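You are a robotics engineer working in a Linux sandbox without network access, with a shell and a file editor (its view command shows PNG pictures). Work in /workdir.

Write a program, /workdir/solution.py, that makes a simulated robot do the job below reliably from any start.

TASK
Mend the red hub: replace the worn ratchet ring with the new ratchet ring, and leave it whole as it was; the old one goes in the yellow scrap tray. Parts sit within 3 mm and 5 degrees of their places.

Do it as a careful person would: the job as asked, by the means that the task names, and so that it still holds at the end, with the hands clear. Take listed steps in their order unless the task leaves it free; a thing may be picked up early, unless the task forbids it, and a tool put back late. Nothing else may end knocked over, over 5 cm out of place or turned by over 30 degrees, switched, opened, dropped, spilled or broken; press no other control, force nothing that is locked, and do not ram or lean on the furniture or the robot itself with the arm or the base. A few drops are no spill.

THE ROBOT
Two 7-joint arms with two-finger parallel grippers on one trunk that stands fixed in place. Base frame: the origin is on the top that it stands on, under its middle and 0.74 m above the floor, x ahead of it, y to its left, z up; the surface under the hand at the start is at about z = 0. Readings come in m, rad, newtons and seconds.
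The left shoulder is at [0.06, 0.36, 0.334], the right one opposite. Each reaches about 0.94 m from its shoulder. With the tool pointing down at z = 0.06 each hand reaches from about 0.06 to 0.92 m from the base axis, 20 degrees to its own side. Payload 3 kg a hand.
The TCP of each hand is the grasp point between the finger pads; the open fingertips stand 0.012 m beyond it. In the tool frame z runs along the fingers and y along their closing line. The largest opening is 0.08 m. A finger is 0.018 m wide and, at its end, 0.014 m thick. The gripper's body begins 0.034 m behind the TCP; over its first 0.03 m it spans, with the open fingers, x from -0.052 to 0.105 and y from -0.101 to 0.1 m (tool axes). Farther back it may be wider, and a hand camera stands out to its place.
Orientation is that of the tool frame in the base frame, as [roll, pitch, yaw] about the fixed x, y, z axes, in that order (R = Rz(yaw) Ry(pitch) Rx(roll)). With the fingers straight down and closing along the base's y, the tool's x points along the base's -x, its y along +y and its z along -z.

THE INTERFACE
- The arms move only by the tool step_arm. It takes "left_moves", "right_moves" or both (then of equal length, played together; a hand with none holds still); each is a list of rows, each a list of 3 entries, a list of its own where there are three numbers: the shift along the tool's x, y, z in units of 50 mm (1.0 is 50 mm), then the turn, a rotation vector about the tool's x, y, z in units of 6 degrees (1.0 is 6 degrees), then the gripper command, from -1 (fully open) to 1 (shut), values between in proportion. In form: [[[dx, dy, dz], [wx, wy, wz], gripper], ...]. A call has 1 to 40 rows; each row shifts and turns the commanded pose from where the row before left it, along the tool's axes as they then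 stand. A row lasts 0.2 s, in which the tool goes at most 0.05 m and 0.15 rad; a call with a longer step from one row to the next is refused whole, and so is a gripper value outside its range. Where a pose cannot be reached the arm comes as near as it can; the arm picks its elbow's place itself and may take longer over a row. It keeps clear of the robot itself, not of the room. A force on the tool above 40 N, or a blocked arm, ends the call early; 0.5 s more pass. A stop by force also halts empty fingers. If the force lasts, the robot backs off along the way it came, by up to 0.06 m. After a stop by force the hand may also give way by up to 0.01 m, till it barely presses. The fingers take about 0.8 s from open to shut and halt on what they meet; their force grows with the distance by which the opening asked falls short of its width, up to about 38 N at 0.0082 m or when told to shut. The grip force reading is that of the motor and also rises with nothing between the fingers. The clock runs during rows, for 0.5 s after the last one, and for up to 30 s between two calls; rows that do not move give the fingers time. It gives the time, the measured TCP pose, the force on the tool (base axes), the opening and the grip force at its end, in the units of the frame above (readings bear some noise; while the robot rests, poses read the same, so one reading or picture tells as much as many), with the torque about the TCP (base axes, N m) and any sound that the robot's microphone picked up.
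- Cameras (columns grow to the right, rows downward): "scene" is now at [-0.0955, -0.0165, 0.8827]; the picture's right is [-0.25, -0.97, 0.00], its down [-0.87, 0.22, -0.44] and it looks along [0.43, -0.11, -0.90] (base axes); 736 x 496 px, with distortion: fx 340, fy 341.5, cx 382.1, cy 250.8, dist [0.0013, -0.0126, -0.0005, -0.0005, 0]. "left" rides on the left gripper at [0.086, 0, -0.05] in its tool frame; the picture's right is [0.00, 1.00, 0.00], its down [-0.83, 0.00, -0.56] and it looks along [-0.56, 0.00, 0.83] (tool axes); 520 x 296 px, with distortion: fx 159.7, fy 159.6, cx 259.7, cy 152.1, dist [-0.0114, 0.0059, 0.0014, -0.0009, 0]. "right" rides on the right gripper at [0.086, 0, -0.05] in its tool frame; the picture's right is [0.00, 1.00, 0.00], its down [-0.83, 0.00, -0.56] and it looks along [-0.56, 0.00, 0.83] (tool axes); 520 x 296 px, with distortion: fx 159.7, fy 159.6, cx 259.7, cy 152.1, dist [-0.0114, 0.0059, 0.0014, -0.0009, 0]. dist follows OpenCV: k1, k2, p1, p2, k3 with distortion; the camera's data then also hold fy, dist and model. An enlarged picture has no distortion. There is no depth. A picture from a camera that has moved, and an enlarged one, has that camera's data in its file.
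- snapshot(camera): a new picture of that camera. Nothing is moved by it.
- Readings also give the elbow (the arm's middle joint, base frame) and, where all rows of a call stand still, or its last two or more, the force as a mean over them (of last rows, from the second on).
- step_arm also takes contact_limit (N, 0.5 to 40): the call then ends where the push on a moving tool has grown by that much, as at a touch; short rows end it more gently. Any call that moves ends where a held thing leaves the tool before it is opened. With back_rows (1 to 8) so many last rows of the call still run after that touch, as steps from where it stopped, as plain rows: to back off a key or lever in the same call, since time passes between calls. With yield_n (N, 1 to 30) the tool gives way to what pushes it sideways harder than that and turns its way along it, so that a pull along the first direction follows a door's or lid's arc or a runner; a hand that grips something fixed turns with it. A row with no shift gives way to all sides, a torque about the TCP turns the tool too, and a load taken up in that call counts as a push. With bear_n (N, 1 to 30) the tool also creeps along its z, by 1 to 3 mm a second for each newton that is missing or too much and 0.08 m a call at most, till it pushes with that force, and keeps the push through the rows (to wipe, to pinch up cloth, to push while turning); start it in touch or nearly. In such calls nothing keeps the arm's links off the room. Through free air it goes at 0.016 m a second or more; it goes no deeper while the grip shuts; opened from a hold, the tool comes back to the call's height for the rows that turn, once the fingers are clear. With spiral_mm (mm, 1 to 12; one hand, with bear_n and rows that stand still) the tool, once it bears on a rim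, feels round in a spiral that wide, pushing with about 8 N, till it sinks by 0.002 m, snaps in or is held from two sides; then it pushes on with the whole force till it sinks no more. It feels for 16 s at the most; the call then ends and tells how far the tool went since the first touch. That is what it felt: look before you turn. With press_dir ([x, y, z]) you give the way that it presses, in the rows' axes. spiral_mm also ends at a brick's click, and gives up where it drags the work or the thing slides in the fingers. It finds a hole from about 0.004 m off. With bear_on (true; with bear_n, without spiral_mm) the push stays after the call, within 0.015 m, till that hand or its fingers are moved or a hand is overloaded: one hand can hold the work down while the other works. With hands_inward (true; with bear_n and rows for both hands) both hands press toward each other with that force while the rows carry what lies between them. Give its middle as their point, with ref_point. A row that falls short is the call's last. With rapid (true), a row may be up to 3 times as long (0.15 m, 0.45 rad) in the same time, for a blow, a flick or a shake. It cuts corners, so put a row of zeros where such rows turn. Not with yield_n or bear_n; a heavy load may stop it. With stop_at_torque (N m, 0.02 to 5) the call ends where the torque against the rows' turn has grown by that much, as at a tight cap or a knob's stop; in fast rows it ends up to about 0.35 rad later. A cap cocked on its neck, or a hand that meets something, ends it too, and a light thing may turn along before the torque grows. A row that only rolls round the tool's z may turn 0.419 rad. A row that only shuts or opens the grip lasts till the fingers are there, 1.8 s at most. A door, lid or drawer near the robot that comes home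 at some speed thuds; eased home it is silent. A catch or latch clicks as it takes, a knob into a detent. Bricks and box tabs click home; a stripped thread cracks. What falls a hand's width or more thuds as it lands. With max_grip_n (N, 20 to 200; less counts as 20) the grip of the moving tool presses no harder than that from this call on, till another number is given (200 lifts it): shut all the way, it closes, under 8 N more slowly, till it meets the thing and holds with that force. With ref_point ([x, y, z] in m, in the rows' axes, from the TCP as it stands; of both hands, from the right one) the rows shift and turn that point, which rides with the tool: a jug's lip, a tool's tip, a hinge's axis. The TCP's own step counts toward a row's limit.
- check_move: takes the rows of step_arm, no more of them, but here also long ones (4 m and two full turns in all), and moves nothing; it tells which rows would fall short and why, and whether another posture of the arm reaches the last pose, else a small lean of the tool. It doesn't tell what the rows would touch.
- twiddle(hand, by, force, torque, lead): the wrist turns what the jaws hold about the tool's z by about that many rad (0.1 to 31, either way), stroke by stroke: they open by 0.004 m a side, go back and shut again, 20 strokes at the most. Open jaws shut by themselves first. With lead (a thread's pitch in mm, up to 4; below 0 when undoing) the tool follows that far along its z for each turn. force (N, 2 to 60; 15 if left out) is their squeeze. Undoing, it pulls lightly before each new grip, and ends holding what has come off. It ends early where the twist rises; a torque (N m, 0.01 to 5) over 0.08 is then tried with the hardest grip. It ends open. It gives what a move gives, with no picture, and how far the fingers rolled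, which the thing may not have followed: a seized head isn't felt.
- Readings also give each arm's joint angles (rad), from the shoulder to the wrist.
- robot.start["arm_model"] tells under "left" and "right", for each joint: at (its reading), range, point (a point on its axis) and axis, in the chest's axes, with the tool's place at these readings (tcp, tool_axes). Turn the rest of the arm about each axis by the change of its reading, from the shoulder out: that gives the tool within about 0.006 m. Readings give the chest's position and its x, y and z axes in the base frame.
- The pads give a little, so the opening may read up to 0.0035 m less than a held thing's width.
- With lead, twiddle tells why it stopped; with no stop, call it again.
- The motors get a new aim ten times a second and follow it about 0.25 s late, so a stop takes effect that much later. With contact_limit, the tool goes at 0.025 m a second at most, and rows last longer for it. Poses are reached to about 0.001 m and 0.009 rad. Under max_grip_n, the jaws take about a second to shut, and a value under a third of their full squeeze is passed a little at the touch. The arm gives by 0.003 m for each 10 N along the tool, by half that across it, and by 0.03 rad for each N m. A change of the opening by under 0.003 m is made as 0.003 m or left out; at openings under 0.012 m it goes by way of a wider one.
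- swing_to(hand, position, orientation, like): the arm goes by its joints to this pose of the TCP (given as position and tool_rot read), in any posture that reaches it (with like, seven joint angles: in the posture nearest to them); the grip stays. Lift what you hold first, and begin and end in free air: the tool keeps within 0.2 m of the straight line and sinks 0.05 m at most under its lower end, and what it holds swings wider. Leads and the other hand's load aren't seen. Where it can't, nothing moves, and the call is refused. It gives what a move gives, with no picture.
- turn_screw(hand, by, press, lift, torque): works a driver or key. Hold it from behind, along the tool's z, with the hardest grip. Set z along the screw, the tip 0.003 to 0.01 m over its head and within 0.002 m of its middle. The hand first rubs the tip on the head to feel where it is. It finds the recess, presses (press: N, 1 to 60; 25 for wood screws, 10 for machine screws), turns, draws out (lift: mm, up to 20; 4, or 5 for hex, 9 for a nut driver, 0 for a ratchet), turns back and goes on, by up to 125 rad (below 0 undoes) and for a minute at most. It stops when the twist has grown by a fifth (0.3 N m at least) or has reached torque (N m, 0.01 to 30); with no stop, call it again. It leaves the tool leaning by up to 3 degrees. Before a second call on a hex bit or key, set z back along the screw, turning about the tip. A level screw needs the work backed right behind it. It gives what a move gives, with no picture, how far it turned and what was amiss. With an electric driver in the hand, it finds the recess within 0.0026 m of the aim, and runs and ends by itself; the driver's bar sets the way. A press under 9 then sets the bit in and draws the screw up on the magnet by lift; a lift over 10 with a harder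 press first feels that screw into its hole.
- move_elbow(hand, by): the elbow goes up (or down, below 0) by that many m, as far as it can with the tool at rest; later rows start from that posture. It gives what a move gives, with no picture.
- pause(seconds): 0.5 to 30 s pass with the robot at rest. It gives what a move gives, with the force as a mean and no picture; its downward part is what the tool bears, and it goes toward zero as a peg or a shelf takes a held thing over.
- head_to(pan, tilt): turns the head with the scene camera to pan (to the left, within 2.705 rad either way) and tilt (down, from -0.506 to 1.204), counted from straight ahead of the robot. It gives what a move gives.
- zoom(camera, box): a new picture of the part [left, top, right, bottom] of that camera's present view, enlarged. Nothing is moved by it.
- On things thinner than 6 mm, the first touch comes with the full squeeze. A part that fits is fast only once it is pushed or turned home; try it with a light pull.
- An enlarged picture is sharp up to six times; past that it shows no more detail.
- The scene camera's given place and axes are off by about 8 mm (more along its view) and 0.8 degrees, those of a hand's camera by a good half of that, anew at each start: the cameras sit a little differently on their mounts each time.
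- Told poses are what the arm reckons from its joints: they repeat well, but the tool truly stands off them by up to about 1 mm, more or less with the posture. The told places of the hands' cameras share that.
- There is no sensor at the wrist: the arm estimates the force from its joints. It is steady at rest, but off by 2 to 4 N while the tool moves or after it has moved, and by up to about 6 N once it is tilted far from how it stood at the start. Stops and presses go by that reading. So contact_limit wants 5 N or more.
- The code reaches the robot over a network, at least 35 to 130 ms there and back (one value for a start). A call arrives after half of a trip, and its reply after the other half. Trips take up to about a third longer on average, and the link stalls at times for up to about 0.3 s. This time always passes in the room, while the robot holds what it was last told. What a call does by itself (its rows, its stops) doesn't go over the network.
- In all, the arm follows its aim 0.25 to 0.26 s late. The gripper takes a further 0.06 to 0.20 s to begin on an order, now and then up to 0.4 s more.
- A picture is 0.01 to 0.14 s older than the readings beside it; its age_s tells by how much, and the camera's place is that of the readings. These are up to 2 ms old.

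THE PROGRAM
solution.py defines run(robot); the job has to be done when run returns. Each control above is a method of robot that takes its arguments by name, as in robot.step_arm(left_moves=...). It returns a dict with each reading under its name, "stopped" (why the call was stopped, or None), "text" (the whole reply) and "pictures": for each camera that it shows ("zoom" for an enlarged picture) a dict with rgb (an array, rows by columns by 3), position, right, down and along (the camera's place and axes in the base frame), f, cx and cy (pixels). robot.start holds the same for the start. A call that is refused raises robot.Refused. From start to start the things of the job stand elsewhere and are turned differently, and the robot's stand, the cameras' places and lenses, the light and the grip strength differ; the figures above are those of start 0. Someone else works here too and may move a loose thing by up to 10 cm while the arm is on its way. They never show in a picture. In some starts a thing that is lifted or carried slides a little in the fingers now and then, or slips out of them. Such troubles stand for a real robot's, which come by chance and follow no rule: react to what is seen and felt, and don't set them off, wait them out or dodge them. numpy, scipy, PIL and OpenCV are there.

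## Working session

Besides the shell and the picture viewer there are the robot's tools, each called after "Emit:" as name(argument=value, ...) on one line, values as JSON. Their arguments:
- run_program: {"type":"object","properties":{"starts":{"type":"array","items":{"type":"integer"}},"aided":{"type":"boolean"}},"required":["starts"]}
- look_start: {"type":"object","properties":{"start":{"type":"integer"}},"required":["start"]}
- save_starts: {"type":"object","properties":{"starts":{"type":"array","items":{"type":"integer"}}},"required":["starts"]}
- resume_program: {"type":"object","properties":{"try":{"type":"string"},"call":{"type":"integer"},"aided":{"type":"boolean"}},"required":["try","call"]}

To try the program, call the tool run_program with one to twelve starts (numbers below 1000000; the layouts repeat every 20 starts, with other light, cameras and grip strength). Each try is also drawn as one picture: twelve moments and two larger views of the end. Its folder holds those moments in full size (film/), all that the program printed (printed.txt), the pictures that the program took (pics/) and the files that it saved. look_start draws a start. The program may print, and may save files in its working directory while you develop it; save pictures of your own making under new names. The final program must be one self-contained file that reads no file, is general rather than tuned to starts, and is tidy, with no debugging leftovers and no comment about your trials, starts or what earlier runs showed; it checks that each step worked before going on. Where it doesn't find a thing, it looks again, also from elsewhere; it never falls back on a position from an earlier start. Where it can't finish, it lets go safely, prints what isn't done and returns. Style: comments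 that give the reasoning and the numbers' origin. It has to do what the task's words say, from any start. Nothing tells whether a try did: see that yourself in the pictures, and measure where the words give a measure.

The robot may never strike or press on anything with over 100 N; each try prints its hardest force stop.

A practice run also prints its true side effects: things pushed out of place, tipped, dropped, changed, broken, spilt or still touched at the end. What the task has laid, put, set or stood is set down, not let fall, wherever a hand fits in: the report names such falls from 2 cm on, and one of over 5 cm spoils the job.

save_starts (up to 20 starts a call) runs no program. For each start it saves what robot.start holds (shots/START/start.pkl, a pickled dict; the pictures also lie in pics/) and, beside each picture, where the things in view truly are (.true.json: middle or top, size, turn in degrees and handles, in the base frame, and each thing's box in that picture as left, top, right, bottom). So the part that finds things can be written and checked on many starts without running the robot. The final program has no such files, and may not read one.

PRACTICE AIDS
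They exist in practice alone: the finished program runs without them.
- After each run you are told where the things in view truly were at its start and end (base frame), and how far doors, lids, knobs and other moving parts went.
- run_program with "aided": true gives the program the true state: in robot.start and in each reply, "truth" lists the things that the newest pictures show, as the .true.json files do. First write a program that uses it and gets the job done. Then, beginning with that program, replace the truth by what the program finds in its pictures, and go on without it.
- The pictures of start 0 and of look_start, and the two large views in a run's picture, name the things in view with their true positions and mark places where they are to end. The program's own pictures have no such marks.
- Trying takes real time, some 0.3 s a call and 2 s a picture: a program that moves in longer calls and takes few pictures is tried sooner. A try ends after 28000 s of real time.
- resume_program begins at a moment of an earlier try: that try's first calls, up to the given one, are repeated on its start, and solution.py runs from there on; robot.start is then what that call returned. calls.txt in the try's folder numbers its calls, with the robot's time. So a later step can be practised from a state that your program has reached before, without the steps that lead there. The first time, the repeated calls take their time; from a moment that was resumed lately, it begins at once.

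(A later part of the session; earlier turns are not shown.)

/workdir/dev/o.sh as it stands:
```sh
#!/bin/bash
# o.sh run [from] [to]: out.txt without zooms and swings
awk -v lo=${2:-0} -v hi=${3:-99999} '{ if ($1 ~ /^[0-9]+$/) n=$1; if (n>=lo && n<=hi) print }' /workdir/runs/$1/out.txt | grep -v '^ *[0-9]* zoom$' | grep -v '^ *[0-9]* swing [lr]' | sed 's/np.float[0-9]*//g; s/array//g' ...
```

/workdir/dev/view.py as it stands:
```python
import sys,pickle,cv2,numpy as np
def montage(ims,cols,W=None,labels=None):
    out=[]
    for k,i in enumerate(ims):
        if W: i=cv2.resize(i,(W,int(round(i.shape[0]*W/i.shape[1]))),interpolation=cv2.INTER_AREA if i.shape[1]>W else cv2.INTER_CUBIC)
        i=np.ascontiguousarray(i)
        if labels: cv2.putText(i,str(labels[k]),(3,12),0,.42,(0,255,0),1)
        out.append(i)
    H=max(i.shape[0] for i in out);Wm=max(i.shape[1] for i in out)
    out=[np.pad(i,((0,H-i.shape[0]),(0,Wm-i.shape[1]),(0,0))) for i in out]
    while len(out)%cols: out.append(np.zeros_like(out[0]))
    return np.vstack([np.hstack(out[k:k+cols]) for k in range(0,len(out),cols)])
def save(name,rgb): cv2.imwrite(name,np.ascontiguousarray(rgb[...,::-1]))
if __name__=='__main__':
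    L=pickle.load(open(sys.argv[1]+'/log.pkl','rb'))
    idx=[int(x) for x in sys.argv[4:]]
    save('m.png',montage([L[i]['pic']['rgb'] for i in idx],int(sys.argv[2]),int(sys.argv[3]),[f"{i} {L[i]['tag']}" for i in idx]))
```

```bash
cd /workdir && cat src/h_job.py
```

```text
# ---------------------------------------------------------------- the job

HOVER = 45 * MM         # the last of the way down is made slowly, by feel
# Margins of fingers and hand: on the way, and at a grip where there is room or not.
WIDE, ROOMY, TIGHT = (20 * MM, 24 * MM), (8 * MM, 24 * MM), (0, 8 * MM)
ABOVE_HUB = 0.22        # TCP height from which the hub is looked at


class Job:
    def __init__(self, robot):
        self.robot = robot
        self.readings = dict(robot.start)
        self.arms = [Arm(robot, side, self.readings) for side in ("left", "right")]
        self.arm = None         # the arm that is out; the other one is parked
        self.bench = Bench([arm.shoulder for arm in self.arms])
        self.parts = self.cap, self.body, self.spring, self.worn, self.new = make_parts()
        self.new.where = "bench"
        self.hub_yaw = 0.0
        self.cap_is_fast = False
        self.first_survey = {}

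    # Getting about.

    def heights(self, without=None):
        return self.bench.heights([part for part in self.parts if part is not without
                                   and part.pose is not None and part.where in ("bench", "tray")])

    def held(self):
        return next((part for part in self.parts if part.where == "hand"), None)

    def other(self, arm):
        return next(other for other in self.arms if other is not arm)

    def room(self, arm, heights, margins):
        """The parked arm's shoulder bulges 0.14 m to both sides, over the bench."""
        other = self.other(arm)
        for side in (-0.07, 0.07):
            bulge = other.shoulder + side * other.parked[:3, 1]
            heights = np.where(away_from(bulge) < 0.07, np.float32(1), heights)
        return Room(heights, *margins)

    def route(self, start, goal, room):
        """The least height at which the arm can cross from start to goal, and its joint
        angles along that way: short swings, so that it keeps to what was checked."""
        arm, part = self.arm, self.held()
        load = finger_points(arm.opening)
        if part:
            load = np.vstack([load, carry(part.in_hand, part.corners())])

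        def clear(joints):
            tool = arm.forward(joints)[0]
            hand = np.vstack([carry(tool, HAND), arm.link_points(joints)])
            return not room.overlap(carry(tool, load) - [0, 0, 20 * MM], hand).any()

        for z in np.arange(max(start[2, 3], goal[2, 3]), 0.56, 0.02):
            ends = [arm.solve(shift(z=z - pose[2, 3]) @ pose) for pose in (start, goal)]
            if ends[0] is None and gap(arm.tool, shift(z=z - start[2, 3]) @ start)[0] < MM:
                ends[0] = arm.reading("joint angles")
            if ends[0] is None or ends[1] is None:
                continue
            sweep = abs(ends[1] - ends[0]) @ [0.8, 0.7, 0.4, 0.5, 0.25, 0.25, 0.12]   # lever arms
            if all(map(clear, np.linspace(*ends, int(sweep / 0.02) + 2))):
                return z, np.linspace(*ends, int(sweep / 0.4) + 2)[1:]
        return None

    def travel(self, goal):
        """Up, across and down to goal; if need be by way of the open air over the
        bench's middle, or passing closer to things."""
        arm = self.arm
        if arm.solve(goal) is None:
            return False
        heights = self.heights()
        ends = [shift(*arm.home - pose[:3, 3]) @ pose for pose in (arm.tool, goal)]
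        for margins, stops in itertools.product((WIDE, TIGHT), ([], ends)):
            room, poses = self.room(arm, heights, margins), [arm.tool, *stops, goal]
            legs = [self.route(*pair, room) for pair in zip(poses, poses[1:])]
            if all(legs):
                break
        else:
            return False
        for z, swings in legs:
            if z > arm.tool[2, 3] + MM and (arm.rise(z - arm.tool[2, 3], 25 * MM)
                                            or arm.tool[2, 3] < z - 10 * MM):
                return False
            if not all(arm.swing(joints) for joints in swings):
                return False
        if gap(arm.tool, goal)[0] > 5 * MM:
            if not arm.can_go(goal) or arm.step(arm.rows(goal, 25 * MM)):
                return False
        return gap(arm.tool, goal)[0] < 10 * MM

    def park(self):
        return self.travel(self.arm.parked)

    def use(self, arm):
        if arm is not self.arm:
            if self.arm and not self.park():
                raise Stuck(f"the {self.arm.side} arm cannot get out of the way")
            self.arm = arm
        if not arm.pad_views:
            # Over the middle of the bench, with light things behind the black pads.
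            for yaw in (0, -0.6, 0.6):
                if self.travel(hand_down(arm.home, yaw, 25 * DEG)) and arm.find_mount():
                    arm.grey = bench_grey(arm.tiles())
                    return
            raise Stuck(f"the {arm.side} camera does not show its own fingers")

    def fitting(self, arm, tools, openings, heights, margins=(ROOMY, TIGHT)):
        """The numbers of those tool poses that the arm can take and has room for."""
        given = set()
        for margin in margins:
            room = self.room(arm, heights, margin)
            for number, (tool, opening) in enumerate(zip(tools, np.resize(openings, len(tools)))):
                fingers = carry(tool, finger_points(opening))
                if number in given or room.overlap(fingers, carry(tool, HAND)).any():
                    continue
                joints = arm.solve(tool)
                if (joints is not None and not room.overlap(hand=arm.link_points(joints)).any()
                        and arm.solve(shift(z=HOVER) @ tool) is not None):
                    given.add(number)
                    yield number

    def heights_at_axle(self):
        """On the axle the fingers pass close by the hub, as the holds provide."""
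        heights = self.heights()
        heights[away_from(self.bench.hub[:3, 3]) < 0.033] = 0.108
        return heights

    def hub_hand(self, z, yaw=0.0):
        return hand_down((*self.bench.hub[:2, 3], z), self.hub_yaw + yaw)

    # Finding things.

    def survey(self, around):
        """Look down on the bench from five sides of this place, and map it."""
        arm, views = self.arm, {}
        stations = [(-0.12, 0.13), (0.11, 0.13), (0, 0), (0.11, -0.13), (-0.12, -0.13)]
        for station, offset in enumerate(stations):
            # A tilt of 25 degrees makes the camera look nearly straight down.
            for yaw in SPINS[::3]:
                tool = hand_down((*(around + offset), 0.48), yaw, 25 * DEG) @ shift(-0.086, 0, 0.05)
                if arm.solve(tool) is not None and self.travel(tool):
                    for tile, view in enumerate(arm.tiles()):
                        views[arm.side, station, yaw, tile] = view
                    break
        if not views:
            raise Stuck("the arm cannot get over the bench")
        arm.grey = bench_grey(views.values())
        for view in views.values():
            view.grey = arm.grey
        return views

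    def hub_sightings(self):
        """Places where the head's camera sees something like the hub, best first."""
        width, height = self.robot.start["pictures"]["scene"]["rgb"].shape[1::-1]
        for pan in (0, -0.5, 0.5):
            self.robot.head_to(pan=pan, tilt=1.15)
            box = [0.2 * width, 0.15 * height, 0.8 * width, 0.75 * height]
            picture = self.robot.zoom(camera="scene", box=box)["pictures"]["zoom"]
            view = View(picture, camera_pose(picture))
            view.grey = bench_grey([view])
            dbg('scene', [(p, hub_likeness([view])[cell_of(p)]) for p in peaks(hub_likeness([view]), 0.08, 0.1)])  #D
            yield from itertools.islice(peaks(hub_likeness([view]), 0.08, 0.15), 2)

    def find_hub(self):
        """Roughly with the head's camera, better from above, and finely close up."""
        for place in self.hub_sightings():
            # An arm works best about half a metre from its shoulder.
            self.arms.sort(key=lambda arm: abs(norm(place - arm.shoulder[:2]) - 0.5))
            self.use(self.arms[0])
            self.first_survey = self.survey(place)
            views = list(self.first_survey.values())
            likeness = hub_likeness(views) * (away_from(place) < 0.06)
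            dbg('survey hub', likeness.max(), PLACES[np.unravel_index(likeness.argmax(), CELLS)])  #D
            if likeness.max() < 0.4:
                continue
            self.surveyed_around = place
            self.bench.hub = shift(*next(peaks(likeness, 0.08, 0)))
            self.bench.survey(views)
            tools = [hand_down((*self.bench.hub[:2, 3], AXLE_TOP - PALM), yaw) for yaw in SPINS]
            for number in self.fitting(self.arm, tools, OPEN, self.heights_at_axle()):
                if (self.travel(shift(z=ABOVE_HUB - tools[number][2, 3]) @ tools[number])
                        and self.arm.can_go(tools[number])):
                    self.hub_yaw = SPINS[number]
                    break
            if self.measure_whole_hub():
                for part in (self.cap, self.body, self.spring, self.worn):
                    part.pose = self.seat(part)
                return
        raise Stuck("no red hub was found")

    def seat(self, part):
        return self.bench.hub @ shift(z=part.seat) @ turn(z=self.hub_yaw)

    def look_at_hub(self, yaw=0.0):
        if not self.travel(self.hub_hand(ABOVE_HUB, yaw)):
            return None
        outline = np.vstack([ring_of(29 * MM, 0.105), ring_of(15 * MM, 0.18)])
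        return self.arm.look_at(carry(self.bench.hub, outline), 10 * MM)

    def measure_whole_hub(self):
        """Fit the hub as seen from three sides. That also shows the camera's tilt,
        which the short pads alone leave uncertain by some 0.4 degrees."""
        arm = self.arm
        shape = Shape(HUB.sections[0] / MM,
                      *[(p.shape.sections[0] + [0, p.seat]) / MM for p in (self.body, self.cap)])
        views = [view for view in map(self.look_at_hub, (0.9, -0.9, 0)) if view]
        if not views:
            return False
        moves = grid(span(12 * MM, MM), span(12 * MM, MM), [0])
        hub, _ = seek(shape, views, [self.bench.hub], moves, [MM, MM, MM, 1e-4], blur=MM)
        edges = [edges_seen(shape, hub, view, None) for view in views]

        def model(numbers):
            mount, pose = arm.told_mount @ nudge(numbers[:6]), shift(*numbers[6:]) @ hub
            return arm.pad_model(mount) + [(view, inv(view.tool @ mount) @ pose, *e)
                                           for view, e in zip(views, edges)]

        error = inv(arm.told_mount) @ arm.mount
        numbers = fit(model, np.r_[error[:3, 3], rotvec(error), 0, 0, 0],
                      MOUNT_SPREAD + [2 * MM] * 3, reaches=(4, 3, 3, 2, 2), prior=np.zeros(9))
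        agreement = np.mean([view.agreement(*rest) for view, *rest in model(numbers)[2:]])
        dbg('whole hub', agreement, hub[:3, 3] + numbers[6:], numbers[:6] * 1000, rotvec(error) * 1000)  #D
        if agreement < 0.3:
            return False
        arm.mount = arm.told_mount @ nudge(numbers[:6])
        self.bench.hub = shift(*hub[:3, 3] + numbers[6:])
        for view in [*self.first_survey.values(), *views]:
            view.camera = view.tool @ arm.mount
        self.bench.survey(list(self.first_survey.values()))
        for view in views:
            self.bench.refine(view)
        return True

    def measure_axle(self):
        """The bare axle shows its place best, and from the very posture that threads it."""
        self.use(self.arms[0])
        view = self.look_at_hub()
        if view:
            moves = grid(span(2 * MM, 0.5 * MM), span(2 * MM, 0.5 * MM), [0])
            hub, agreement = seek(HUB, [view], [self.bench.hub], moves, [MM, MM, 0.3 * MM, 1e-4])
            dbg('axle', agreement, hub[:3, 3], (hub - self.bench.hub)[:3, 3] * 1000)  #D
            if agreement > 0.4:
                self.bench.hub = shift(*hub[:3, 3])
                return
        raise Stuck("the axle is not bare")

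    def check(self, part, pose, within=10 * MM):
        """Look whether the part is about at this pose on the bench; note how it truly is."""
        view = self.arm.look_at(carry(pose, part.corners()), within + 15 * MM)
        moves = grid(span(within, MM), span(within, MM), [0])
        found, agreement = seek(part.shape, [view], [pose], moves, [MM, MM, 0.2 * MM, 0.3 * DEG],
                                self.bench.hub, blur=0.7 * MM)
        part.pose = found if shows(part, found, agreement, [view]) else None
        return part.pose is not None

    def check_axle(self, part):
        """Look whether the part is on the axle, and whether it sits home there."""
        views = [self.look_at_hub()]
        seat = self.seat(part)
        if not views[0]:
            raise Stuck("the arm cannot get over the hub")
        moves = grid(span(1.5 * MM, 0.5 * MM), span(1.5 * MM, 0.5 * MM), span(MM, MM))
        costs = [0.03 * norm(moves, axis=1) / MM]
        pose, agreement = seek(part.shape, views, [seat], moves, [0.5 * MM] * 3 + [DEG],
                               self.bench.hub, costs)
        off = (pose - seat)[:3, 3]
        dbg('   seat', part.name, off * 1000)  #D
        if (shows(part, pose, agreement, views, self.bench.hub) and norm(off[:2]) < 2.5 * MM
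                and abs(off[2]) < 1.5 * MM and lean(pose) < 3.5 * DEG):
            part.pose, part.where = shift(*off[:2]) @ seat, "hub"
            return True
        # Not home. It may hang anywhere up the axle, also askew: that takes two views.
        views += [view for view in [self.look_at_hub(1.2) or self.look_at_hub(-1.2)] if view]
        askew = [turn(*np.array([np.cos(a), np.sin(a)]) * tip * DEG)
                 for tip in (12, 25) for a in np.arange(8) * np.pi / 4]
        guesses = [shift(z=z - part.seat) @ seat @ part.middle @ tipped @ inv(part.middle)
                   for z in np.arange(part.seat + 4 * MM, AXLE_TOP + 5 * MM, 10 * MM)
                   for tipped in [np.eye(4), *askew]]
        moves = grid(span(3 * MM, 1.5 * MM), span(3 * MM, 1.5 * MM), span(5 * MM, MM))
        pose, agreement = seek(part.shape, views, guesses, moves, [MM] * 3 + [3 * DEG],
                               self.bench.hub, blur=0.7 * MM, tries=6)
        found = shows(part, pose, agreement, views, self.bench.hub, 0.4)
        part.pose, part.where = (pose, "axle") if found else (None, "bench")
        return found

    def inspect(self, part, place):
        """Look at this place from two sides, and see whether the part lies there, and how."""
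        views = []
        for arm in sorted(self.arms, key=lambda arm: arm is not self.arm):
            for z in (0.08, 0.14, 0.22, 0.32):
                # Back from the place, so that it shows 35 degrees off the vertical.
                back = min(0.7 * (z + 0.05) - 0.086, 0.07)
                tools = [shift(*place) @ turn(z=yaw) @ hand_down((-back, 0, z)) for yaw in SPINS]
                for number in self.fitting(arm, tools, OPEN, self.heights(), [ROOMY]):
                    tool = tools[number]
                    if any(gap(tool, view.tool)[1] < 70 * DEG for view in views):
                        continue
                    if self.hidden(np.r_[place, 0.01], carry(tool @ arm.mount, [0, 0, 0])):
                        continue
                    self.use(arm)
                    if self.travel(tool):
                        arm.open_to(OPEN)
                        views.append(arm.look_at(shift(*place, part.height / 2)[None, :3, 3], 0.055))
                        self.bench.refine(views[-1])
                    if len(views) == 2:
                        return self.identify(part, place, views)
        return bool(views) and self.identify(part, place, views)

    def hidden(self, point, eye):
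        """Whether the hub stands in the line of sight from eye to this point."""
        way = carry(inv(self.bench.hub), np.linspace(point, eye, 40)[3:])
        return ((norm(way[:, :2], axis=1) < 0.04) & (way[:, 2] < 0.18)).any()

    def identify(self, part, place, views):
        moves = grid(span(18 * MM, 2 * MM), span(18 * MM, 2 * MM), [0, TRAY_FLOOR, PLATE_TOP])
        pose, agreement = seek(part.shape, views, resting_poses(part, place), moves,
                               [2 * MM] * 3 + [5 * DEG], blur=1.2 * MM, tries=12)
        if not shows(part, pose, agreement, views):
            return False
        if lean(pose) < 6 * DEG:
            pose = levelled(pose)
            if abs(pose[2, 3]) < 2 * MM:
                pose[2, 3] = 0
        part.pose, part.where = pose, "bench"
        self.bench.forget((pose @ part.middle)[:3, 3], part.shape.radius + 8 * MM)
        return True

    def likely_places(self, part, views):
        """Where the survey shows the part's colour; for a part of the hub, only where
        the bench has changed since the first survey, as much else is grey or black."""
        images = []
        for key, view in views.items():
            image, before = coloured(view, part.colour), self.first_survey.get(key)
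            if before and before is not view:
                image = image * changed(view, before)
            images.append(image)
        seen = mean_of(list(views.values()), images, part.height / 2)
        patch = disc(part.shape.radius / CELL)
        around = disc(part.shape.radius / CELL + 4) - np.pad(disc(part.shape.radius / CELL + 1), 3)
        seen = cv2.filter2D(seen, -1, np.pad(patch, 4) / patch.sum() - around / around.sum())
        for other in self.parts:
            if other.pose is not None and other.where in ("bench", "tray"):
                seen[away_from(other.pose[:3, 3]) < 0.02] *= 0.2
        dbg('likely', part.name, [(p, seen[cell_of(p)]) for p in itertools.islice(peaks(seen, 0.04, 0.02), 6)])  #D
        return list(itertools.islice(peaks(seen, 0.04, 0.03), 15))

    def find_new_ring(self):
        """Other things are yellow too, so places with the edges of a flat ring come first."""
        def likeness(place):
            views = [view for view in self.first_survey.values()
                     if view.holds(view.project([*place, 0]), 15)]
            moves = grid(span(8 * MM, MM), span(8 * MM, MM), [0])
            return seek(RING, views, [shift(*place)], moves, [MM, MM, 0.2 * MM, 1e-4])[1] if views else 0

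        places = sorted(self.likely_places(self.new, self.first_survey), key=likeness, reverse=True)
        dbg('ring', [(p, likeness(p)) for p in places[:4]])  #D
        if not any(self.inspect(self.new, place) for place in places[:3]):
            self.search(self.new)

    def resurvey(self):
        views = self.survey(self.surveyed_around)
        self.bench.survey(list(views.values()))
        for part in self.parts:
            if part.pose is not None and part.where == "bench":
                self.bench.forget(part.pose[:3, 3], part.shape.radius + 8 * MM)
        return views

    def search_bench(self, part):
        places = self.likely_places(part, self.resurvey())
        return any(self.inspect(part, place) for place in places[:5])

    def search(self, part):
        """First where it was last, unless looking there first has just led nowhere."""
        print(f"looking for the {part.name}")
        looks = [self.search_bench, self.check_axle]
        if on_axle(part) and part.searches % 2 == 0:
            looks.reverse()
        part.searches += 1
        for look in looks:
            self.use(self.arms[0])
            if look(part):
                return
        raise Trouble(f"the {part.name} was not found")
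```

```bash
cd /workdir && cat src/i_job2.py
```

```text
    # Taking and putting.

    def ways_in(self, part, arms):
        """Arms and grips for the part, the best first, each with the height over the
        grip from which to go by feel. Where the map leaves no room at all it may only
        be too cautious, so the likeliest grips are then tried from higher up."""
        heights = self.heights_at_axle() if on_axle(part) else self.heights(without=part)
        chances = []
        for family in [proper_grips] + [carrying_grips] * (not on_axle(part)):
            grips = family(part)
            tools = [tool for tool, _ in grips]
            openings = [breadth(part, inv(tool) @ part.pose) + SLACK for tool in tools]
            for arm in arms:
                for number in itertools.islice(self.fitting(arm, tools, openings, heights), 8):
                    over = ABOVE_HUB - tools[number][2, 3] if on_axle(part) else 0
                    yield arm, *grips[number], max(HOVER, over)
            chances += itertools.product(arms, zip(grips, openings))

        rooms, doubts = {arm: self.room(arm, heights, TIGHT) for arm in arms}, []
        for arm, ((tool, tilt), opening) in chances:
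            joints = arm.solve(tool)
            if joints is not None:
                fingers = rooms[arm].overlap(carry(tool, finger_points(opening)))
                hand = rooms[arm].overlap(hand=np.vstack([carry(tool, HAND), arm.link_points(joints)]))
                depth = max(hand.max(), fingers.max())
                if depth > 0:
                    doubts.append((np.mean(fingers > 0) + 10 * hand.mean(), arm, tool, tilt, HOVER + depth))
        for doubt in sorted(doubts, key=lambda doubt: doubt[0])[:5]:
            yield doubt[1:]

    def take(self, part, arms):
        """Grip the part and lift it clear."""
        if on_axle(part):
            self.use(self.arms[0])
            arms = self.arms[:1]
            if not self.check_axle(part):
                raise Trouble(f"the {part.name} is not on the hub")
        planned = part.pose
        for arm, tool, part.tilt, over in self.ways_in(part, arms):
            dbg('   grip', part.name, arm.side, tool[:3, 3], np.degrees([np.pi - lean(tool), part.tilt or 0]), over)  #D
            self.use(arm)
            if not (self.travel(shift(z=over) @ tool) and arm.can_go(tool)):
                continue
            widest = breadth(part, inv(tool) @ planned)
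            arm.open_to(widest + SLACK)
            if not on_axle(part):
                if over > HOVER and arm.lower(shift(z=HOVER) @ tool) > 3 * MM:
                    arm.rise(HOVER)
                    continue
                if not self.check(part, part.pose):
                    raise Trouble(f"the {part.name} is no longer where it was")
            if arm.lower(self.off_the_axle(part.pose @ inv(planned) @ tool)) < 2 * MM:
                break
            arm.rise(HOVER)
            part.pose = planned
        else:
            raise Stuck(f"the {part.name} lies where no hand can grip it")

        arm.open_to(0)
        # The pads give, so the opening reads up to 3.5 mm under the width. Off its
        # axis, the body may be caught by its foot, which is 5 mm wider.
        if not -4.5 * MM < arm.opening - part.width < widest - part.width + (
                2 * MM if part.tilt is None else 6 * MM):
            self.let_go(part)
            raise Trouble(f"the fingers missed the {part.name}")
        part.in_hand = inv(arm.tool) @ part.pose
        part.in_hand[1, 3] -= (part.in_hand @ part.middle)[1, 3]    # the jaws have centred it
        way = AXLE_TOP + 15 * MM - part.pose[2, 3] if on_axle(part) else 20 * MM
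        part.pose, part.where = None, "hand"
        # The cap takes up to 25 N, for which the arm stretches by 8 mm: so slowly at first.
        if arm.rise(14 * MM, 2 * MM) or arm.rise(way - 8 * MM):
            raise Trouble(f"the {part.name} does not come free")

    def off_the_axle(self, tool):
        """Raised, if the gripper's body would otherwise come down on the axle's top."""
        if norm((tool - self.bench.hub)[:2, 3]) > 0.02:
            return tool
        return shift(z=max(0, self.bench.hub[2, 3] + AXLE_TOP - PALM + MM - tool[2, 3])) @ tool

    def let_go(self, part):
        """Open, and draw the hand straight up and off the part."""
        self.arm.open_to(max(self.arm.opening, part.width) + SLACK)
        part.where = "axle" if self.over_axle() else "bench"
        part.pose = None
        self.arm.rise(HOVER, 8 * MM)

    def over_axle(self):
        return norm((self.arm.tool - self.bench.hub)[:2, 3]) < 0.03

    def measure_in_hand(self, part):
        """See how the part sits in the fingers now; it may have slid or tipped."""
        arm = self.arm
        pose = arm.tool @ part.in_hand
        if arm.opening > part.width - 6 * MM:
            view = arm.look_at(carry(pose, part.corners()), 9 * MM)
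            slides = grid(span(8 * MM, 0.5 * MM), span(0.5 * MM, 0.5 * MM), span(13 * MM, 0.5 * MM))
            tips = span(24 * DEG, 4 * DEG)
            middle = shift(*(part.in_hand @ part.middle)[:3, 3])
            guesses = [arm.tool @ middle @ turn(y=tip) @ inv(middle) @ part.in_hand for tip in tips]
            # Depth shows only faintly in one view, so no change is assumed without cause.
            costs = [0.006 * abs(slides[:, 0]) / MM + 0.002 * abs(slides[:, 2]) / MM
                     + 0.003 * abs(tip) / DEG for tip in tips]
            pose, agreement = seek(part.shape, [view], guesses, slides @ arm.tool[:3, :3].T,
                                   [0.7 * MM] * 3 + [DEG], costs=costs, blur=0.2 * MM)
            dbg('   in hand', (inv(arm.tool) @ pose - part.in_hand)[:3, 3] * 1000, rotvec(inv(arm.tool) @ pose @ inv(part.in_hand)) / DEG)  #D
            if shows(part, pose, agreement, [view]):
                # Along the line of sight, the picture is no surer than what was expected.
                pose, sight = inv(arm.tool) @ pose, arm.mount[:3, 3] - middle[:3, 3]
                deeper = (pose @ part.middle - middle)[:3, 3] @ sight / norm(sight)
                part.in_hand = shift(*-np.clip(deeper / 2, -MM, MM) * sight / norm(sight)) @ pose
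                return True
            return False
        raise Trouble(f"the {part.name} is no longer in the fingers")

    def spots(self):
        """Bare places on the bench, the best first: roomy, about 13 cm from the hub,
        and not so near the robot's own body that the arm is cramped."""
        room = cv2.distanceTransform((self.heights() == 0).astype(np.uint8), cv2.DIST_L2, 5) * CELL
        merit = 1 + 3 * np.minimum(room, 0.055) - 0.6 * abs(away_from(self.bench.hub[:3, 3]) - 0.13)
        for place, wanted in [(np.zeros(2), 0.24)] + [(arm.shoulder, 0.3) for arm in self.arms]:
            merit -= (wanted - away_from(place)).clip(0)
        return list(itertools.islice(peaks(merit * (room > 0.03), 0.03, 0), 30))

    def set_down(self, part, places, level, tilt=None, then=None):
        """Set the held part down at the best of these places, on a surface this high:
        upright, or with the hand at the given tilt. then is an arm that must reach it there.
        False if this arm can do it at none of them."""
        arm = self.arm
        yaw = np.arctan2(-arm.tool[0, 1], arm.tool[1, 1])

        def tool_for(place, spin):
            tool = hand_down((0, 0, 0), yaw + spin, tilt or 0)
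            pose = tool @ part.in_hand
            if tilt is None:
                pose = levelled(pose)
            pose = shift(*place - (pose @ part.middle)[:2, 3]) @ pose
            return part.rested(pose, level) @ inv(part.in_hand)

        heights, opening = self.heights(), part.width + SLACK
        if then:
            places = [place for place in places if next(
                self.fitting(then, end_grips(part, shift(*place)), opening, heights), -1) >= 0]
        choices = list(itertools.product(places, SPINS[::2] if tilt is None else SPINS))
        tools = [tool_for(*choice) for choice in choices]
        for number in itertools.islice(self.fitting(arm, tools, opening, heights), 8):
            place = choices[number][0]
            if not (self.travel(shift(z=HOVER) @ tools[number]) and arm.can_go(tools[number])):
                continue
            if not self.still_free(part, place, level):
                self.resurvey()
                raise Trouble("something has moved where the part was to go")
            self.measure_in_hand(part)
            # Aimed 3 mm too deep, so that it is the touch that ends the way.
            if arm.lower(shift(z=-3 * MM) @ tool_for(*choices[number])) > 12 * MM:
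                arm.rise(HOVER)
                self.resurvey()
                raise Trouble(f"something is in the way where the {part.name} was to go")
            pose = arm.tool @ part.in_hand
            arm.rise(0.7 * MM)
            self.let_go(part)
            if lean(pose) < part.topples:
                pose = levelled(pose)
            self.check(part, part.rested(pose, level), 10 * MM if tilt is None else 20 * MM)
            return True
        return False

    def still_free(self, part, place, level):
        """Someone else works here too, so a place is looked at just before it is used."""
        patch = np.vstack([ring_of(radius * MM, level) for radius in (6, 12, 18, 24)]) + [*place, 0]
        view = self.arm.look_at(patch, 20 * MM)
        pixels = view.project(patch)
        load = view.project(carry(self.arm.tool @ part.in_hand, part.corners()))
        pixels = pixels[pixels[:, 1] < load[:, 1].min() - 10]
        wanted = coloured(view, "gold") if level else plain(view, 2).astype(np.float32)
        dbg('   free', len(pixels), sample(wanted, pixels[None]).mean() if len(pixels) else -1)  #D
        return not len(pixels) or sample(wanted, pixels[None]).mean() > 0.9

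    def in_tray(self, part):
        """Whether the part has yellow all round it, as the tray may have been moved."""
        around = ring_of(part.shape.radius + 7 * MM, TRAY_FLOOR) + [*part.pose[:2, 3], 0]
        view = self.arm.look_at(around, 10 * MM)
        dbg('   in tray', sample(coloured(view, "gold"), view.project(around)[None]).mean())  #D
        return sample(coloured(view, "gold"), view.project(around)[None]).mean() > 0.7

    def tray_places(self):
        """Places well inside the tray, as it stands now, the middle first."""
        if self.bench.tray is None:
            self.resurvey()
        if self.bench.tray is None:
            raise Stuck("no yellow tray was found")
        depth = self.bench.tray.depth(PLACES)
        return list(peaks(depth, 0.01, 0.032))

    def thread(self, part):
        """Lower the held part over the axle to its seat, and let go of it there."""
        arm = self.arm

        def tool_for(z):
            pose = self.hub_hand(0) @ part.in_hand
            pose = shift(*(self.bench.hub - pose)[:3, 3] + [0, 0, z]) @ levelled(pose)
            return pose @ inv(part.in_hand)

        if not self.travel(tool_for(AXLE_TOP + 28 * MM)):
            raise Stuck("the arm cannot get over the hub")
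        arm.heard = ""
        for attempt in range(3):
            self.measure_in_hand(part)
            home = self.off_the_axle(tool_for(part.seat - MM))
            arm.lower(tool_for(AXLE_TOP + 3 * MM))
            self.slide_on(home, 6 * MM if part is self.cap else 2.5 * MM)
            dbg('   thread', part.name, (arm.tool - home)[:3, 3] * 1000)  #D
            if (arm.tool @ part.in_hand)[2, 3] < AXLE_TOP - 4 * MM:
                break
            arm.rise(28 * MM)       # it stands on the axle's top: measure again
        else:
            raise Trouble(f"the {part.name} does not go over the axle")
        if part is self.cap:
            self.press()
        self.let_go(part)
        self.check_axle(part)

    def slide_on(self, home, near):
        """Down the axle till the hand is this near home. Its bevels take up about 1 mm
        of error, at some 12 N; where the part stops on a rim, it is tried all round."""
        arm = self.arm
        for aside in [np.zeros(3)] * 2 + list(ring_of(1.2 * MM, 0, 6)[[0, 3, 1, 5, 2, 4]]):
            left = arm.tool[2, 3] - home[2, 3]
            if left < near:
                return
            if aside.any():
                arm.step(arm.rows(shift(z=left + 1.5 * MM) @ home @ shift(*aside), 3 * MM))
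            if not arm.rise(home[2, 3] - arm.tool[2, 3], 2 * MM, contact_limit=14):
                return

    def press(self):
        """Push down till the cap snaps home, which takes up to about 25 N. The arm gives
        by 0.3 mm for each newton, so a step of 1 mm adds some 3 N."""
        arm = self.arm
        pushed = 0.0
        while "snap" not in arm.heard and arm.reading("force")[2] < 32 and pushed < 25 * MM:
            arm.rise(-1.5 * MM, 0.75 * MM)
            pushed += 1.5 * MM
        arm.rise(max(arm.reading("force")[2], 0) * 0.3 * MM, 2 * MM)
        self.cap_is_fast = "snap" in arm.heard

    def press_cap(self):
        """Push on the cap's top with the shut fingers."""
        arm = self.arm
        if not self.travel(self.hub_hand(ABOVE_HUB)):
            raise Stuck("the arm cannot get over the hub")
        arm.open_to(0)
        arm.lower(self.hub_hand(self.cap.seat + self.cap.height + TIPS - 2 * MM))
        self.press()
        arm.rise(20 * MM)
        arm.open_to(OPEN)
        if not self.check_axle(self.cap) or self.cap.where != "hub":
            raise Stuck("the end cap is not home")

    # The order of the work.

    def advance(self, part, goal):
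        """Do the next thing that brings this part nearer to its goal."""
        main, other = self.arms
        if part.where != "hand":
            if part.pose is None:
                return self.search(part)
            # The arm that takes it should be one that can also deliver it.
            arms = [other, main] if goal == "tray" and part.relayed else [main, other]
            self.take(part, arms)
        arm = self.arm
        if part.tilt is not None:
            done = self.set_down(part, self.spots(), 0, part.tilt)
        elif goal == "hub" and arm is main:
            return self.thread(part)
        elif goal == "tray" and self.set_down(part, self.tray_places(), TRAY_FLOOR):
            if part.pose is not None and self.in_tray(part):
                part.where = "tray"
            return
        else:
            # Out of this arm's reach, it is passed to the other one by way of the bench.
            then = None if goal == "bench" and arm is main else other if arm is main else main
            part.relayed = then is other
            done = self.set_down(part, self.spots(), 0, then=then)
        if not done:
            raise Stuck(f"there is no place for the {part.name}")

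    def bring(self, part, goal):
        for _ in range(12):
            if part.where == goal and part.pose is not None:
                return
            try:
                self.advance(part, goal)
            except Trouble as trouble:
                print(trouble)
                if part.where == "hand" and self.arm.opening < part.width - 6 * MM:
                    self.robot.pause(seconds=3)     # it may still be rolling
                    self.let_go(part)
                    part.where = "axle"             # the first place to look
        raise Stuck(f"the {part.name} did not get to the {goal}")

    def mend(self):
        for self.arm in self.arms + self.arms[:1]:
            self.park()
        self.arm = None
        self.find_hub()
        self.find_new_ring()
        for part in (self.cap, self.body, self.spring):
            self.bring(part, "bench")
        self.bring(self.worn, "tray")
        self.measure_axle()
        for part in (self.new, self.spring, self.body, self.cap):
            self.bring(part, "hub")
        if not self.cap_is_fast:
            self.press_cap()

    def leave(self):
        """Put down what is still in the hand, and take the hand away from the work."""
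        part = self.held()
        try:
            if part and not self.set_down(part, self.spots(), 0, part.tilt):
                self.arm.rise(-self.arm.tool[2, 3], 2 * MM, contact_limit=TOUCH)
        except (Stuck, Trouble) as reason:
            print(reason)
        if self.held():
            self.let_go(part)
        if self.arm and not self.park():
            self.arm.rise(HOVER)


def changed(view, before):
    """1 where a picture differs from an earlier one taken from about the same pose."""
    height, width = view.rgb.shape[:2]
    pixels = grid(np.arange(height), np.arange(width))[:, ::-1].reshape(height, width, 2)
    pixels = before.project(view.on_level(pixels, 0))
    earlier = sample(before.smooth, pixels)
    # Against the range of each pixel's neighbours, as edges never match exactly.
    over = np.maximum(view.smooth - cv2.dilate(earlier, disc(1)), cv2.erode(earlier, disc(1)) - view.smooth)
    return (over.max(2) / 0.04 - 0.4).clip(0, 1) * before.holds(pixels, 3)


def run(robot):
    job = Job(robot)
    try:
        job.mend()
        print("The hub is mended, and the worn ring lies in the scrap tray.")
    except (Stuck, Trouble, robot.Refused) as reason:
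        print(f"Not done: {reason}.")
    job.leave()
```

```bash
cd /workdir && dev/o.sh 014_start4 270 473 | cut -c1-170 | head -120; ls runs/014_start4 runs/014_start4/film; cat dev/z.py dev/rec.py dev/base.py
```

```text
  270 step_ l 381.6 [0.2605, -0.2145, 0.1364] [1.3, -1.4, 0.0] 0.0288 [1.2, 0.44, 0.03] 
   thread new ring [-0.4179  0.4484 -0.6674]
  271 step_ l 382.6 [0.2606, -0.2145, 0.1364] [1.1, -1.7, -0.1] 0.0419 [1.2, 0.44, 0.04] 
  272 step_ l 384.4 [0.2603, -0.2144, 0.1816] [0.0, -0.6, -0.5] 0.0419 [1.19, 0.36, 0.04] 
  273 step_ l 385.4 [0.26, -0.2143, 0.2197] [-0.1, -0.3, -0.9] 0.0419 [1.19, 0.3, 0.04] 
   seat new ring [-0.4853  0.0596  0.0786]
   shows new ring 0.5848 0.6364 [ 0.2597 -0.2149  0.1201] 0.182
   grip spring left [ 0.3679 -0.1445  0.0133] [0.0614 0.    ] 0.045
  278 step_ l 391.2 [0.3685, -0.1429, 0.0586] [0.6, -1.0, -1.1] 0.0419 [1.02, 0.56, -0.0] 
  280 step_ l 392.6 [0.3685, -0.1429, 0.0585] [0.4, -1.1, -1.1] 0.0377 [1.02, 0.56, -0.0] 
   shows spring 0.08716 1 [ 0.3598 -0.1548 -0.    ] 0.0684
## the spring is no longer where it was
## looking for the spring
  282 step_ l 396.2 [0.3666, -0.1412, 0.3985] [0.3, -1.2, -0.8] 0.0377 [0.99, 0.09, 0.03] 
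likely spring [(([ 0.42 , -0.148]), (0.7072542)), (([0.504, 0.496]), (0.6588424)), (([0.656, 0.528]), (0.5609558)), (([0.584, 0.36 ]), (0.5552068)), (([0.524, 0.436]), (0
  312 step_ l 418.5 [0.3503, -0.1481, 0.2197] [0.1, -0.5, -1.0] 0.0377 [1.04, 0.24, 0.01] 
  313 step_ l 419.7 [0.3501, -0.148, 0.2195] [0.1, -0.3, -1.5] 0.08 [1.04, 0.24, 0.01] 
   shows spring 0.7791 1 [ 0.4129 -0.1488  0.0168] 47.06
   grip spring right [ 0.4079 -0.1477  0.0257] [ 30. -30.] 0.1016
  315 step_ l 424.4 [0.3504, -0.1479, 0.4812] [0.4, -0.2, -0.8] 0.08 [1.0, 0.08, 0.05] 
  330 step_ r 446.8 [0.33, -0.1196, 0.4196] [-0.2, 0.0, 0.0] 0.08 [0.57, -0.39, 0.01] 
  331 step_ r 448.2 [0.3301, -0.1196, 0.4199] [-0.2, 0.0, -0.1] 0.0304 [0.57, -0.39, 0.01] 
  333 step_ r 449.5 [0.3301, -0.1196, 0.4198] [-0.1, 0.0, -0.2] 0.08 [0.57, -0.39, 0.01] 
   grip spring left [ 0.4046 -0.1451  0.027 ] [51.      3.9436] 0.2385
  339 step_ r 451.9 [0.33, -0.12, 0.4812] [0.9, -0.2, -1.2] 0.08 [0.56, -0.38, 0.01] 
  354 step_ l 475 [0.4055, -0.145, 0.2651] [-1.8, -3.7, 0.1] 0.08 [0.92, 0.13, 0.07] 
  356 step_ l 476.4 [0.4054, -0.145, 0.2653] [-1.8, -3.9, 0.1] 0.0377 [0.92, 0.13, 0.07] 
  357 step_ l 485 [0.403, -0.1446, 0.1853] [-1.0, -5.2, -1.3] 0.0377 [0.92, 0.29, 0.08] 
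  358 step_ l 493.6 [0.4005, -0.1438, 0.1055] [-1.9, -4.9, -0.7] 0.0377 [0.96, 0.47, 0.06] 
  359 step_ l 496.4 [0.3996, -0.143, 0.0841] [-0.7, -3.9, -0.8] 0.0377 [0.95, 0.52, 0.07] 
  360 step_ l 498.1 [0.4043, -0.1451, 0.0754] [-1.1, -4.0, -0.4] 0.0377 [0.94, 0.55, 0.07] 
  361 step_ l 499.1 [0.4046, -0.145, 0.0727] [-1.2, -3.8, -0.4] 0.0377 [0.95, 0.55, 0.07] 
   shows spring 0.5911 1 [ 0.4227 -0.1508  0.0168] 47.07
  363 step_ l 500.6 [0.4142, -0.1468, 0.0722] [-2.6, -3.4, -1.1] 0.0377 [0.94, 0.56, 0.06] 
  364 step_ l 504.6 [0.4142, -0.1468, 0.0393] [-0.7, -3.3, 0.0] 0.0377 [0.93, 0.65, 0.07] 
  365 step_ l 506.2 [0.4145, -0.1473, 0.0312] [-1.1, -4.2, -0.7] 0.0377 [0.93, 0.67, 0.08] 
  366 step_ l 507.5 [0.4139, -0.1478, 0.0274] [-0.6, -4.0, -0.7] 0.0377 [0.94, 0.68, 0.08] 
  367 step_ l 508.7 [0.4139, -0.1474, 0.0271] [-1.0, -3.9, -0.8] 0 [0.94, 0.68, 0.08] 
  368 step_ l 509.9 [0.4139, -0.1473, 0.0271] [-0.7, -4.1, -1.0] 0.038 [0.94, 0.68, 0.08] 
  369 step_ l 511.7 [0.4145, -0.1468, 0.0724] [-2.2, -4.0, -1.4] 0.038 [0.93, 0.56, 0.07] 
## the fingers missed the spring
## looking for the spring
  370 step_ l 515.2 [0.414, -0.1484, 0.3968] [-1.6, -4.3, -1.6] 0.038 [0.88, -0.06, 0.1] 
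likely spring [(([ 0.416, -0.148]), (0.59038025)), (([0.656, 0.204]), (0.54605)), (([ 0.732, -0.34 ]), (0.51394707)), (([ 0.408, -0.208]), (0.48282856)), (([0.656, 0.004]
  401 step_ l 544.1 [0.3685, -0.1481, 0.1404] [-0.6, -0.8, -0.6] 0.038 [0.97, 0.4, 0.05] 
  402 step_ l 545.8 [0.3683, -0.1471, 0.1402] [-1.0, -1.2, -0.8] 0.0796 [0.97, 0.4, 0.05] 
   shows spring 0.7245 1 [ 0.4178 -0.1481  0.0039] 18.34
   grip spring right [ 0.4174 -0.148   0.0181] [ 30. -30.] 0.2946
  404 step_ l 550.9 [0.3666, -0.1478, 0.4799] [0.0, -2.0, -3.4] 0.0796 [0.93, 0.11, 0.1] 
  420 step_ r 575.8 [0.4163, -0.1481, 0.3124] [0.2, 0.5, -1.0] 0.08 [0.48, -0.56, 0.1] 
  422 step_ r 577.2 [0.4164, -0.1478, 0.3127] [0.7, 1.2, -0.9] 0.0386 [0.48, -0.56, 0.09] 
  423 step_ r 578 [0.418, -0.1482, 0.3129] [0.7, -0.6, -1.0] 0.0386 [0.5, -0.56, 0.08] 
  424 step_ r 586.6 [0.4181, -0.1481, 0.234] [1.7, -0.4, 0.4] 0.0386 [0.26, -0.36, 0.25] 
  425 step_ r 595.2 [0.4174, -0.1485, 0.1548] [1.3, -1.2, -0.6] 0.0386 [-0.08, -0.07, 0.52] 
  426 step_ r 605.7 [0.4171, -0.1484, 0.0826] [1.4, 0.0, 0.3] 0.0386 [-1.33, -0.67, 1.92] stopped in row 39 (right hand): the arm was blocked (forearm on someth
  427 step_ r 608.2 [0.4167, -0.1481, 0.1268] [0.6, 0.0, -0.9] 0.0386 [-1.11, -0.48, 1.66] 
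   grip spring left [ 0.4138 -0.148   0.0162] [50. 50.] 0.2572
  428 step_ r 611.9 [0.4162, -0.1487, 0.4814] [2.3, 0.7, -0.4] 0.0386 [0.42, -0.73, 0.17] 
  444 step_ l 637.7 [0.4145, -0.149, 0.2738] [-2.8, -3.1, -0.7] 0.0796 [0.89, 0.19, 0.22] 
  446 step_ l 639.5 [0.4145, -0.149, 0.2737] [-2.7, -3.2, -0.6] 0.0382 [0.89, 0.19, 0.22] 
  447 step_ l 640.4 [0.4135, -0.1479, 0.2737] [-2.2, -3.3, -1.4] 0.0382 [0.89, 0.19, 0.22] 
  448 step_ l 649 [0.4155, -0.148, 0.1944] [-1.8, -2.6, -0.8] 0.0382 [0.9, 0.34, 0.2] 
  449 step_ l 657.6 [0.4162, -0.1476, 0.1149] [-0.8, -3.3, -0.2] 0.0382 [0.92, 0.51, 0.18] 
  450 step_ l 662.4 [0.4172, -0.1477, 0.0737] [-1.5, -2.1, -1.2] 0.0382 [0.96, 0.6, 0.13] 
  451 step_ l 664 [0.4134, -0.1485, 0.0643] [-0.8, -3.2, -1.7] 0.0382 [0.96, 0.62, 0.13] 
  452 step_ l 665 [0.4142, -0.1484, 0.0617] [-0.2, -3.6, -2.0] 0.0382 [0.96, 0.63, 0.13] 
   shows spring 0.7992 1 [ 0.4227 -0.1493  0.0039] 18.28
  454 step_ l 666.2 [0.4191, -0.1485, 0.0618] [-1.2, -3.3, -1.9] 0.0382 [0.96, 0.63, 0.13] 
  455 step_ l 670.2 [0.4189, -0.149, 0.0288] [-0.9, -4.0, -1.0] 0.0382 [0.97, 0.72, 0.12] 
  456 step_ l 671.9 [0.4188, -0.1486, 0.02] [-1.6, -3.8, -0.8] 0.0382 [0.97, 0.74, 0.12] 
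  457 step_ l 672.9 [0.4189, -0.1497, 0.0164] [-1.7, -4.5, -0.6] 0.0382 [0.97, 0.75, 0.12] 
  458 step_ l 673.9 [0.4189, -0.1497, 0.0165] [-1.4, -4.2, -0.6] 0.0244 [0.97, 0.75, 0.12] 
  459 step_ l 675.9 [0.4187, -0.1496, 0.0303] [-2.6, -4.3, -1.3] 0.0244 [0.97, 0.71, 0.12] 
  460 step_ l 677.1 [0.4185, -0.1491, 0.0425] [-2.4, -4.1, -1.2] 0.0244 [0.96, 0.68, 0.12] 
## Not done: there is no place for the spring.
  461 step_ l 681.6 [0.4176, -0.1499, 0.0164] [-2.5, -2.6, -0.2] 0.0244 [0.98, 0.75, 0.12] stopped in row 16 (left hand): the force on the tool changed by as muc
  462 step_ l 682.6 [0.4177, -0.1498, 0.0163] [-2.4, -2.4, -0.6] 0.0384 [0.98, 0.75, 0.12] 
  463 step_ l 684.5 [0.4173, -0.149, 0.0606] [-2.0, -3.7, -1.6] 0.0384 [0.96, 0.64, 0.13] 
  464 step_ l 688.6 [0.4188, -0.1478, 0.4809] [-1.6, -4.0, -1.0] 0.0384 [0.87, -0.03, 0.26] 
## cpu 30.06 calls 473
runs/014_start4:
calls.txt
film
film.png
log.pkl
out.txt
pics
printed.txt
solution.py

runs/014_start4/film:
00_0s.png
01_26s.png
02_66s.png
03_93s.png
04_123s.png
05_161s.png
06_237s.png
07_294s.png
08_364s.png
09_450s.png
10_618s.png
11_702s.png
import sys
exec(open('dev/base.py').read())
Z=zooms(sys.argv[1]); ids=[int(a) for a in sys.argv[2:]]
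ims=[]
for i in ids:
    im=(255*(Z[i]['rgb']/255.)**.8).astype('uint8').copy(); cv2.putText(im,str(i),(4,16),0,.55,(255,0,255),2); ims.append(im)
cols=3 if len(ims)>4 else 2
h,w=max(i.shape[0] for i in ims),max(i.shape[1] for i in ims)
M=np.zeros((h*((len(ims)+cols-1)//cols),w*min(cols,len(ims)),3),'uint8')
for n,im in enumerate(ims): M[n//cols*h:n//cols*h+im.shape[0],n%cols*w:n%cols*w+im.shape[1]]=im
cv2.imwrite('m.png',M[...,::-1])


# ---- dev only
import pickle as _pk, builtins as _b, traceback as _tb, time as _tm
_OUT=open('out.txt','w')
def dbg(*a):
    _OUT.write(' '.join(np.array2string(x,precision=4,suppress_small=True) if isinstance(x,np.ndarray) else (f'{x:.4g}' if isinstance(x,(float,np.floating)) else str(x)) for x in a)+'\n'); _OUT.flush()
def print(*a): dbg('##',*a); _b.print(*a)
class Rec:
    def __init__(s,r): s._r=r; s.start=r.start; s.Refused=r.Refused; s.log=[('start',{},r.start)]
    def __getattr__(s,n):
        def f(**k):
            try: out=getattr(s._r,n)(**k)
            except s._r.Refused as e:
                s.log.append((n,k,str(e))); dbg(' ',len(s.log)-1,n,'REFUSED',str(e)[:200]); raise
            s.log.append((n,k,out))
            if n in('step_arm','swing_to'):
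                side=k.get('hand') or ('left' if 'left_moves' in k else 'right')
                ex=[l for l in out['text'].split('\n') if l.startswith('heard') or 'out of reach' in l]
                dbg(' ',len(s.log)-1,n[:5],side[0],out['time'],out[side+'_position'],out[side+'_force'],out[side+'_opening'],np.round(out[side+'_joint angles'],2).tolist()[:3],(out['stopped'] or '')[:70],*[e[:90] for e in ex])
            elif n=='check_move' and 'short: row' in out['text']: dbg(' ',len(s.log)-1,out['text'][:200])
            elif n=='zoom': dbg(' ',len(s.log)-1,'zoom')
            return out
        return f
_run=run
def run(robot):
    r=Rec(robot); t=_tm.process_time()
    try: _run(r)
    except Exception: dbg(_tb.format_exc()); raise
    finally: dbg('## cpu',_tm.process_time()-t,'calls',len(r.log)); _pk.dump(r.log,open('log.pkl','wb'))
import pickle,sys,glob
sys.path.insert(0,'/workdir/dev')
import cv2, numpy as np
from numpy.linalg import inv,norm
from scipy.spatial.transform import Rotation
from view import montage,save
np.set_printoptions(precision=2,suppress=True,linewidth=170)
MM=1e-3
for f in ('b_geometry','c_edges'): exec(open(f'/workdir/src/{f}.py').read())
def campose(p): 
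    R=np.array([p['right'],p['down'],p['along']]).T
    return frame(Rotation.from_matrix(R).as_matrix(),p['position'])
def load(run):
    L=pickle.load(open(f'/workdir/runs/{run}/log.pkl','rb'))
    for e in L:
        e['tool']=frame(e['R'],e['p']); e['view']=View(e['pic'],campose(e['pic']),e['tool'])
    return L
def draw(view,terms,k=2,gamma=.6,crop=None,col=(0,255,0)):
    im=cv2.resize((255*(view.rgb/255.)**gamma).astype('uint8'),None,fx=k,fy=k,interpolation=cv2.INTER_CUBIC)
    allp=[]
    for pose,P in terms:
        px=(view.pixels(carry(pose,P))+.5)*k-.5; allp.append(px)
        for u,v in px:
            if 0<=u<im.shape[1]-1 and 0<=v<im.shape[0]-1: im[int(v):int(v)+2,int(u):int(u)+2]=col
    if crop:
        allp=np.vstack(allp);c=(allp.min(0)+allp.max(0))/2;w,h=crop
        l=int(np.clip(c[0]-w/2,0,max(0,im.shape[1]-w)));t=int(np.clip(c[1]-h/2,0,max(0,im.shape[0]-h)))
        im=im[t:t+h,l:l+w]
    return im
RUNS=['007_start%d'%s for s in (1,2,3,5,8,10,11,17)]
def unit(v): return np.array(v,float)/norm(v)
def nominal(L):
    e=L[0]; m=inv(e['tool'])@e['view'].camera; return m
def line(a,b,n):
    a,b=np.array(a,float),np.array(b,float); return np.linspace(a,b,n)*MM,np.tile(unit(b-a),(n,1))
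def circle(r,z,n=60,c=(0,0),a0=0,a1=2*np.pi):
    a=np.linspace(a0,a1,n,endpoint=False); return np.c_[c[0]+r*np.cos(a),c[1]+r*np.sin(a),z+0*a]*MM,np.c_[-np.sin(a),np.cos(a),0*a]
def cat(ls): return np.vstack([l[0] for l in ls]),np.vstack([l[1] for l in ls])
def padedges(op,g):
    h=op*500; za,zb,yc,yc2,xa=g; out=[]
    for s in(-1,1):
        out+=[line((xa,s*(h+2),za),(xa,s*(h+9),za),12),line((-8.75,s*(h+1.5),zb),(-8.75,s*(h+6),zb),8),line((8.75,s*(h+yc2),-4),(8.75,s*(h+yc),9),16)]
    return cat(out)
NAMES=dict(cap='axle end cap',body='black freehub body',spring='ratchet spring',worn='worn ratchet ring',new='new ratchet ring')
def loadcal():
    C=pickle.load(open('/workdir/dev/cal.pkl','rb'));D={}
    for r in RUNS:
        D[r]=load(r)
        for e in D[r]: e['view'].camera=e['tool']@C[r][0]; e['hub']=C[r][1]; e['run']=r; e['mount']=C[r][0]
    return [e for r in RUNS for e in D[r]]
def src(*names):
    for f in names: exec(open(glob.glob(f'/workdir/src/{f}_*.py')[0]).read(),globals())
def rlog(run): return pickle.load(open(f'/workdir/runs/{run}/log.pkl','rb'))
def zooms(run): return {i:o['pictures']['zoom'] for i,(n,k,o) in enumerate(rlog(run)) if n=='zoom'}
class Replay:
    class Refused(Exception): pass
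    class End(BaseException): pass
    def __init__(s,run,stop=None): s.log=rlog(run); s.start=s.log[0][2]; s.i=0; s.stop=stop or len(s.log)-1
    def __getattr__(s,n):
        def f(**k):
            if s.i>=s.stop: raise s.End('end')
            s.i+=1; m,_,out=s.log[s.i]
            if m!=n: raise s.End(f'diverged at {s.i}: {m} vs {n}')
            if isinstance(out,str): raise s.Refused(out)
            return out
        return f
def collect(run,stop=None,code=None):
    "replay a run with its own code; every call of shows is recorded"
    g={'dbg':lambda *a:None,'print':lambda *a:None}
    s=open(code or f'/workdir/runs/{run}/solution.py').read().split('# ---- dev only')[0]; exec(s,g)
    rec=[]; old=g['shows']; r=Replay(run,stop); job=g['Job'](r)
    def shows(part,pose,agreement,views,*a,**k):
        ok=old(part,pose,agreement,views,*a,**k)
        rec.append(dict(run=run,i=r.i,name=part.name,pose=pose,ag=agreement,ok=ok,by=sys._getframe(1).f_code.co_name,hub=job.bench.hub.copy(),pred=part.in_hand,
            views=[(dict(rgb=v.rgb,f=v.focal,cx=v.middle[0],cy=v.middle[1]),v.camera,v.tool,v.grey) for v in views]))
        return ok
    g['shows']=shows
    try: job.mend()
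    except (Replay.End,g['Stuck']) as e: pass
    for e in rec: e['axle']=job.bench.hub
    return rec,job,g
def mk(t):
    v=View(t[0],t[1],t[2]); v.grey=t[3]; return v
```

```bash
cd /workdir && python3 dev/z.py 014_start4 281 314 362 403 453 && cat runs/014_start4/printed.txt
```

```text
the spring is no longer where it was
looking for the spring
the fingers missed the spring
looking for the spring
Not done: there is no place for the spring.
```

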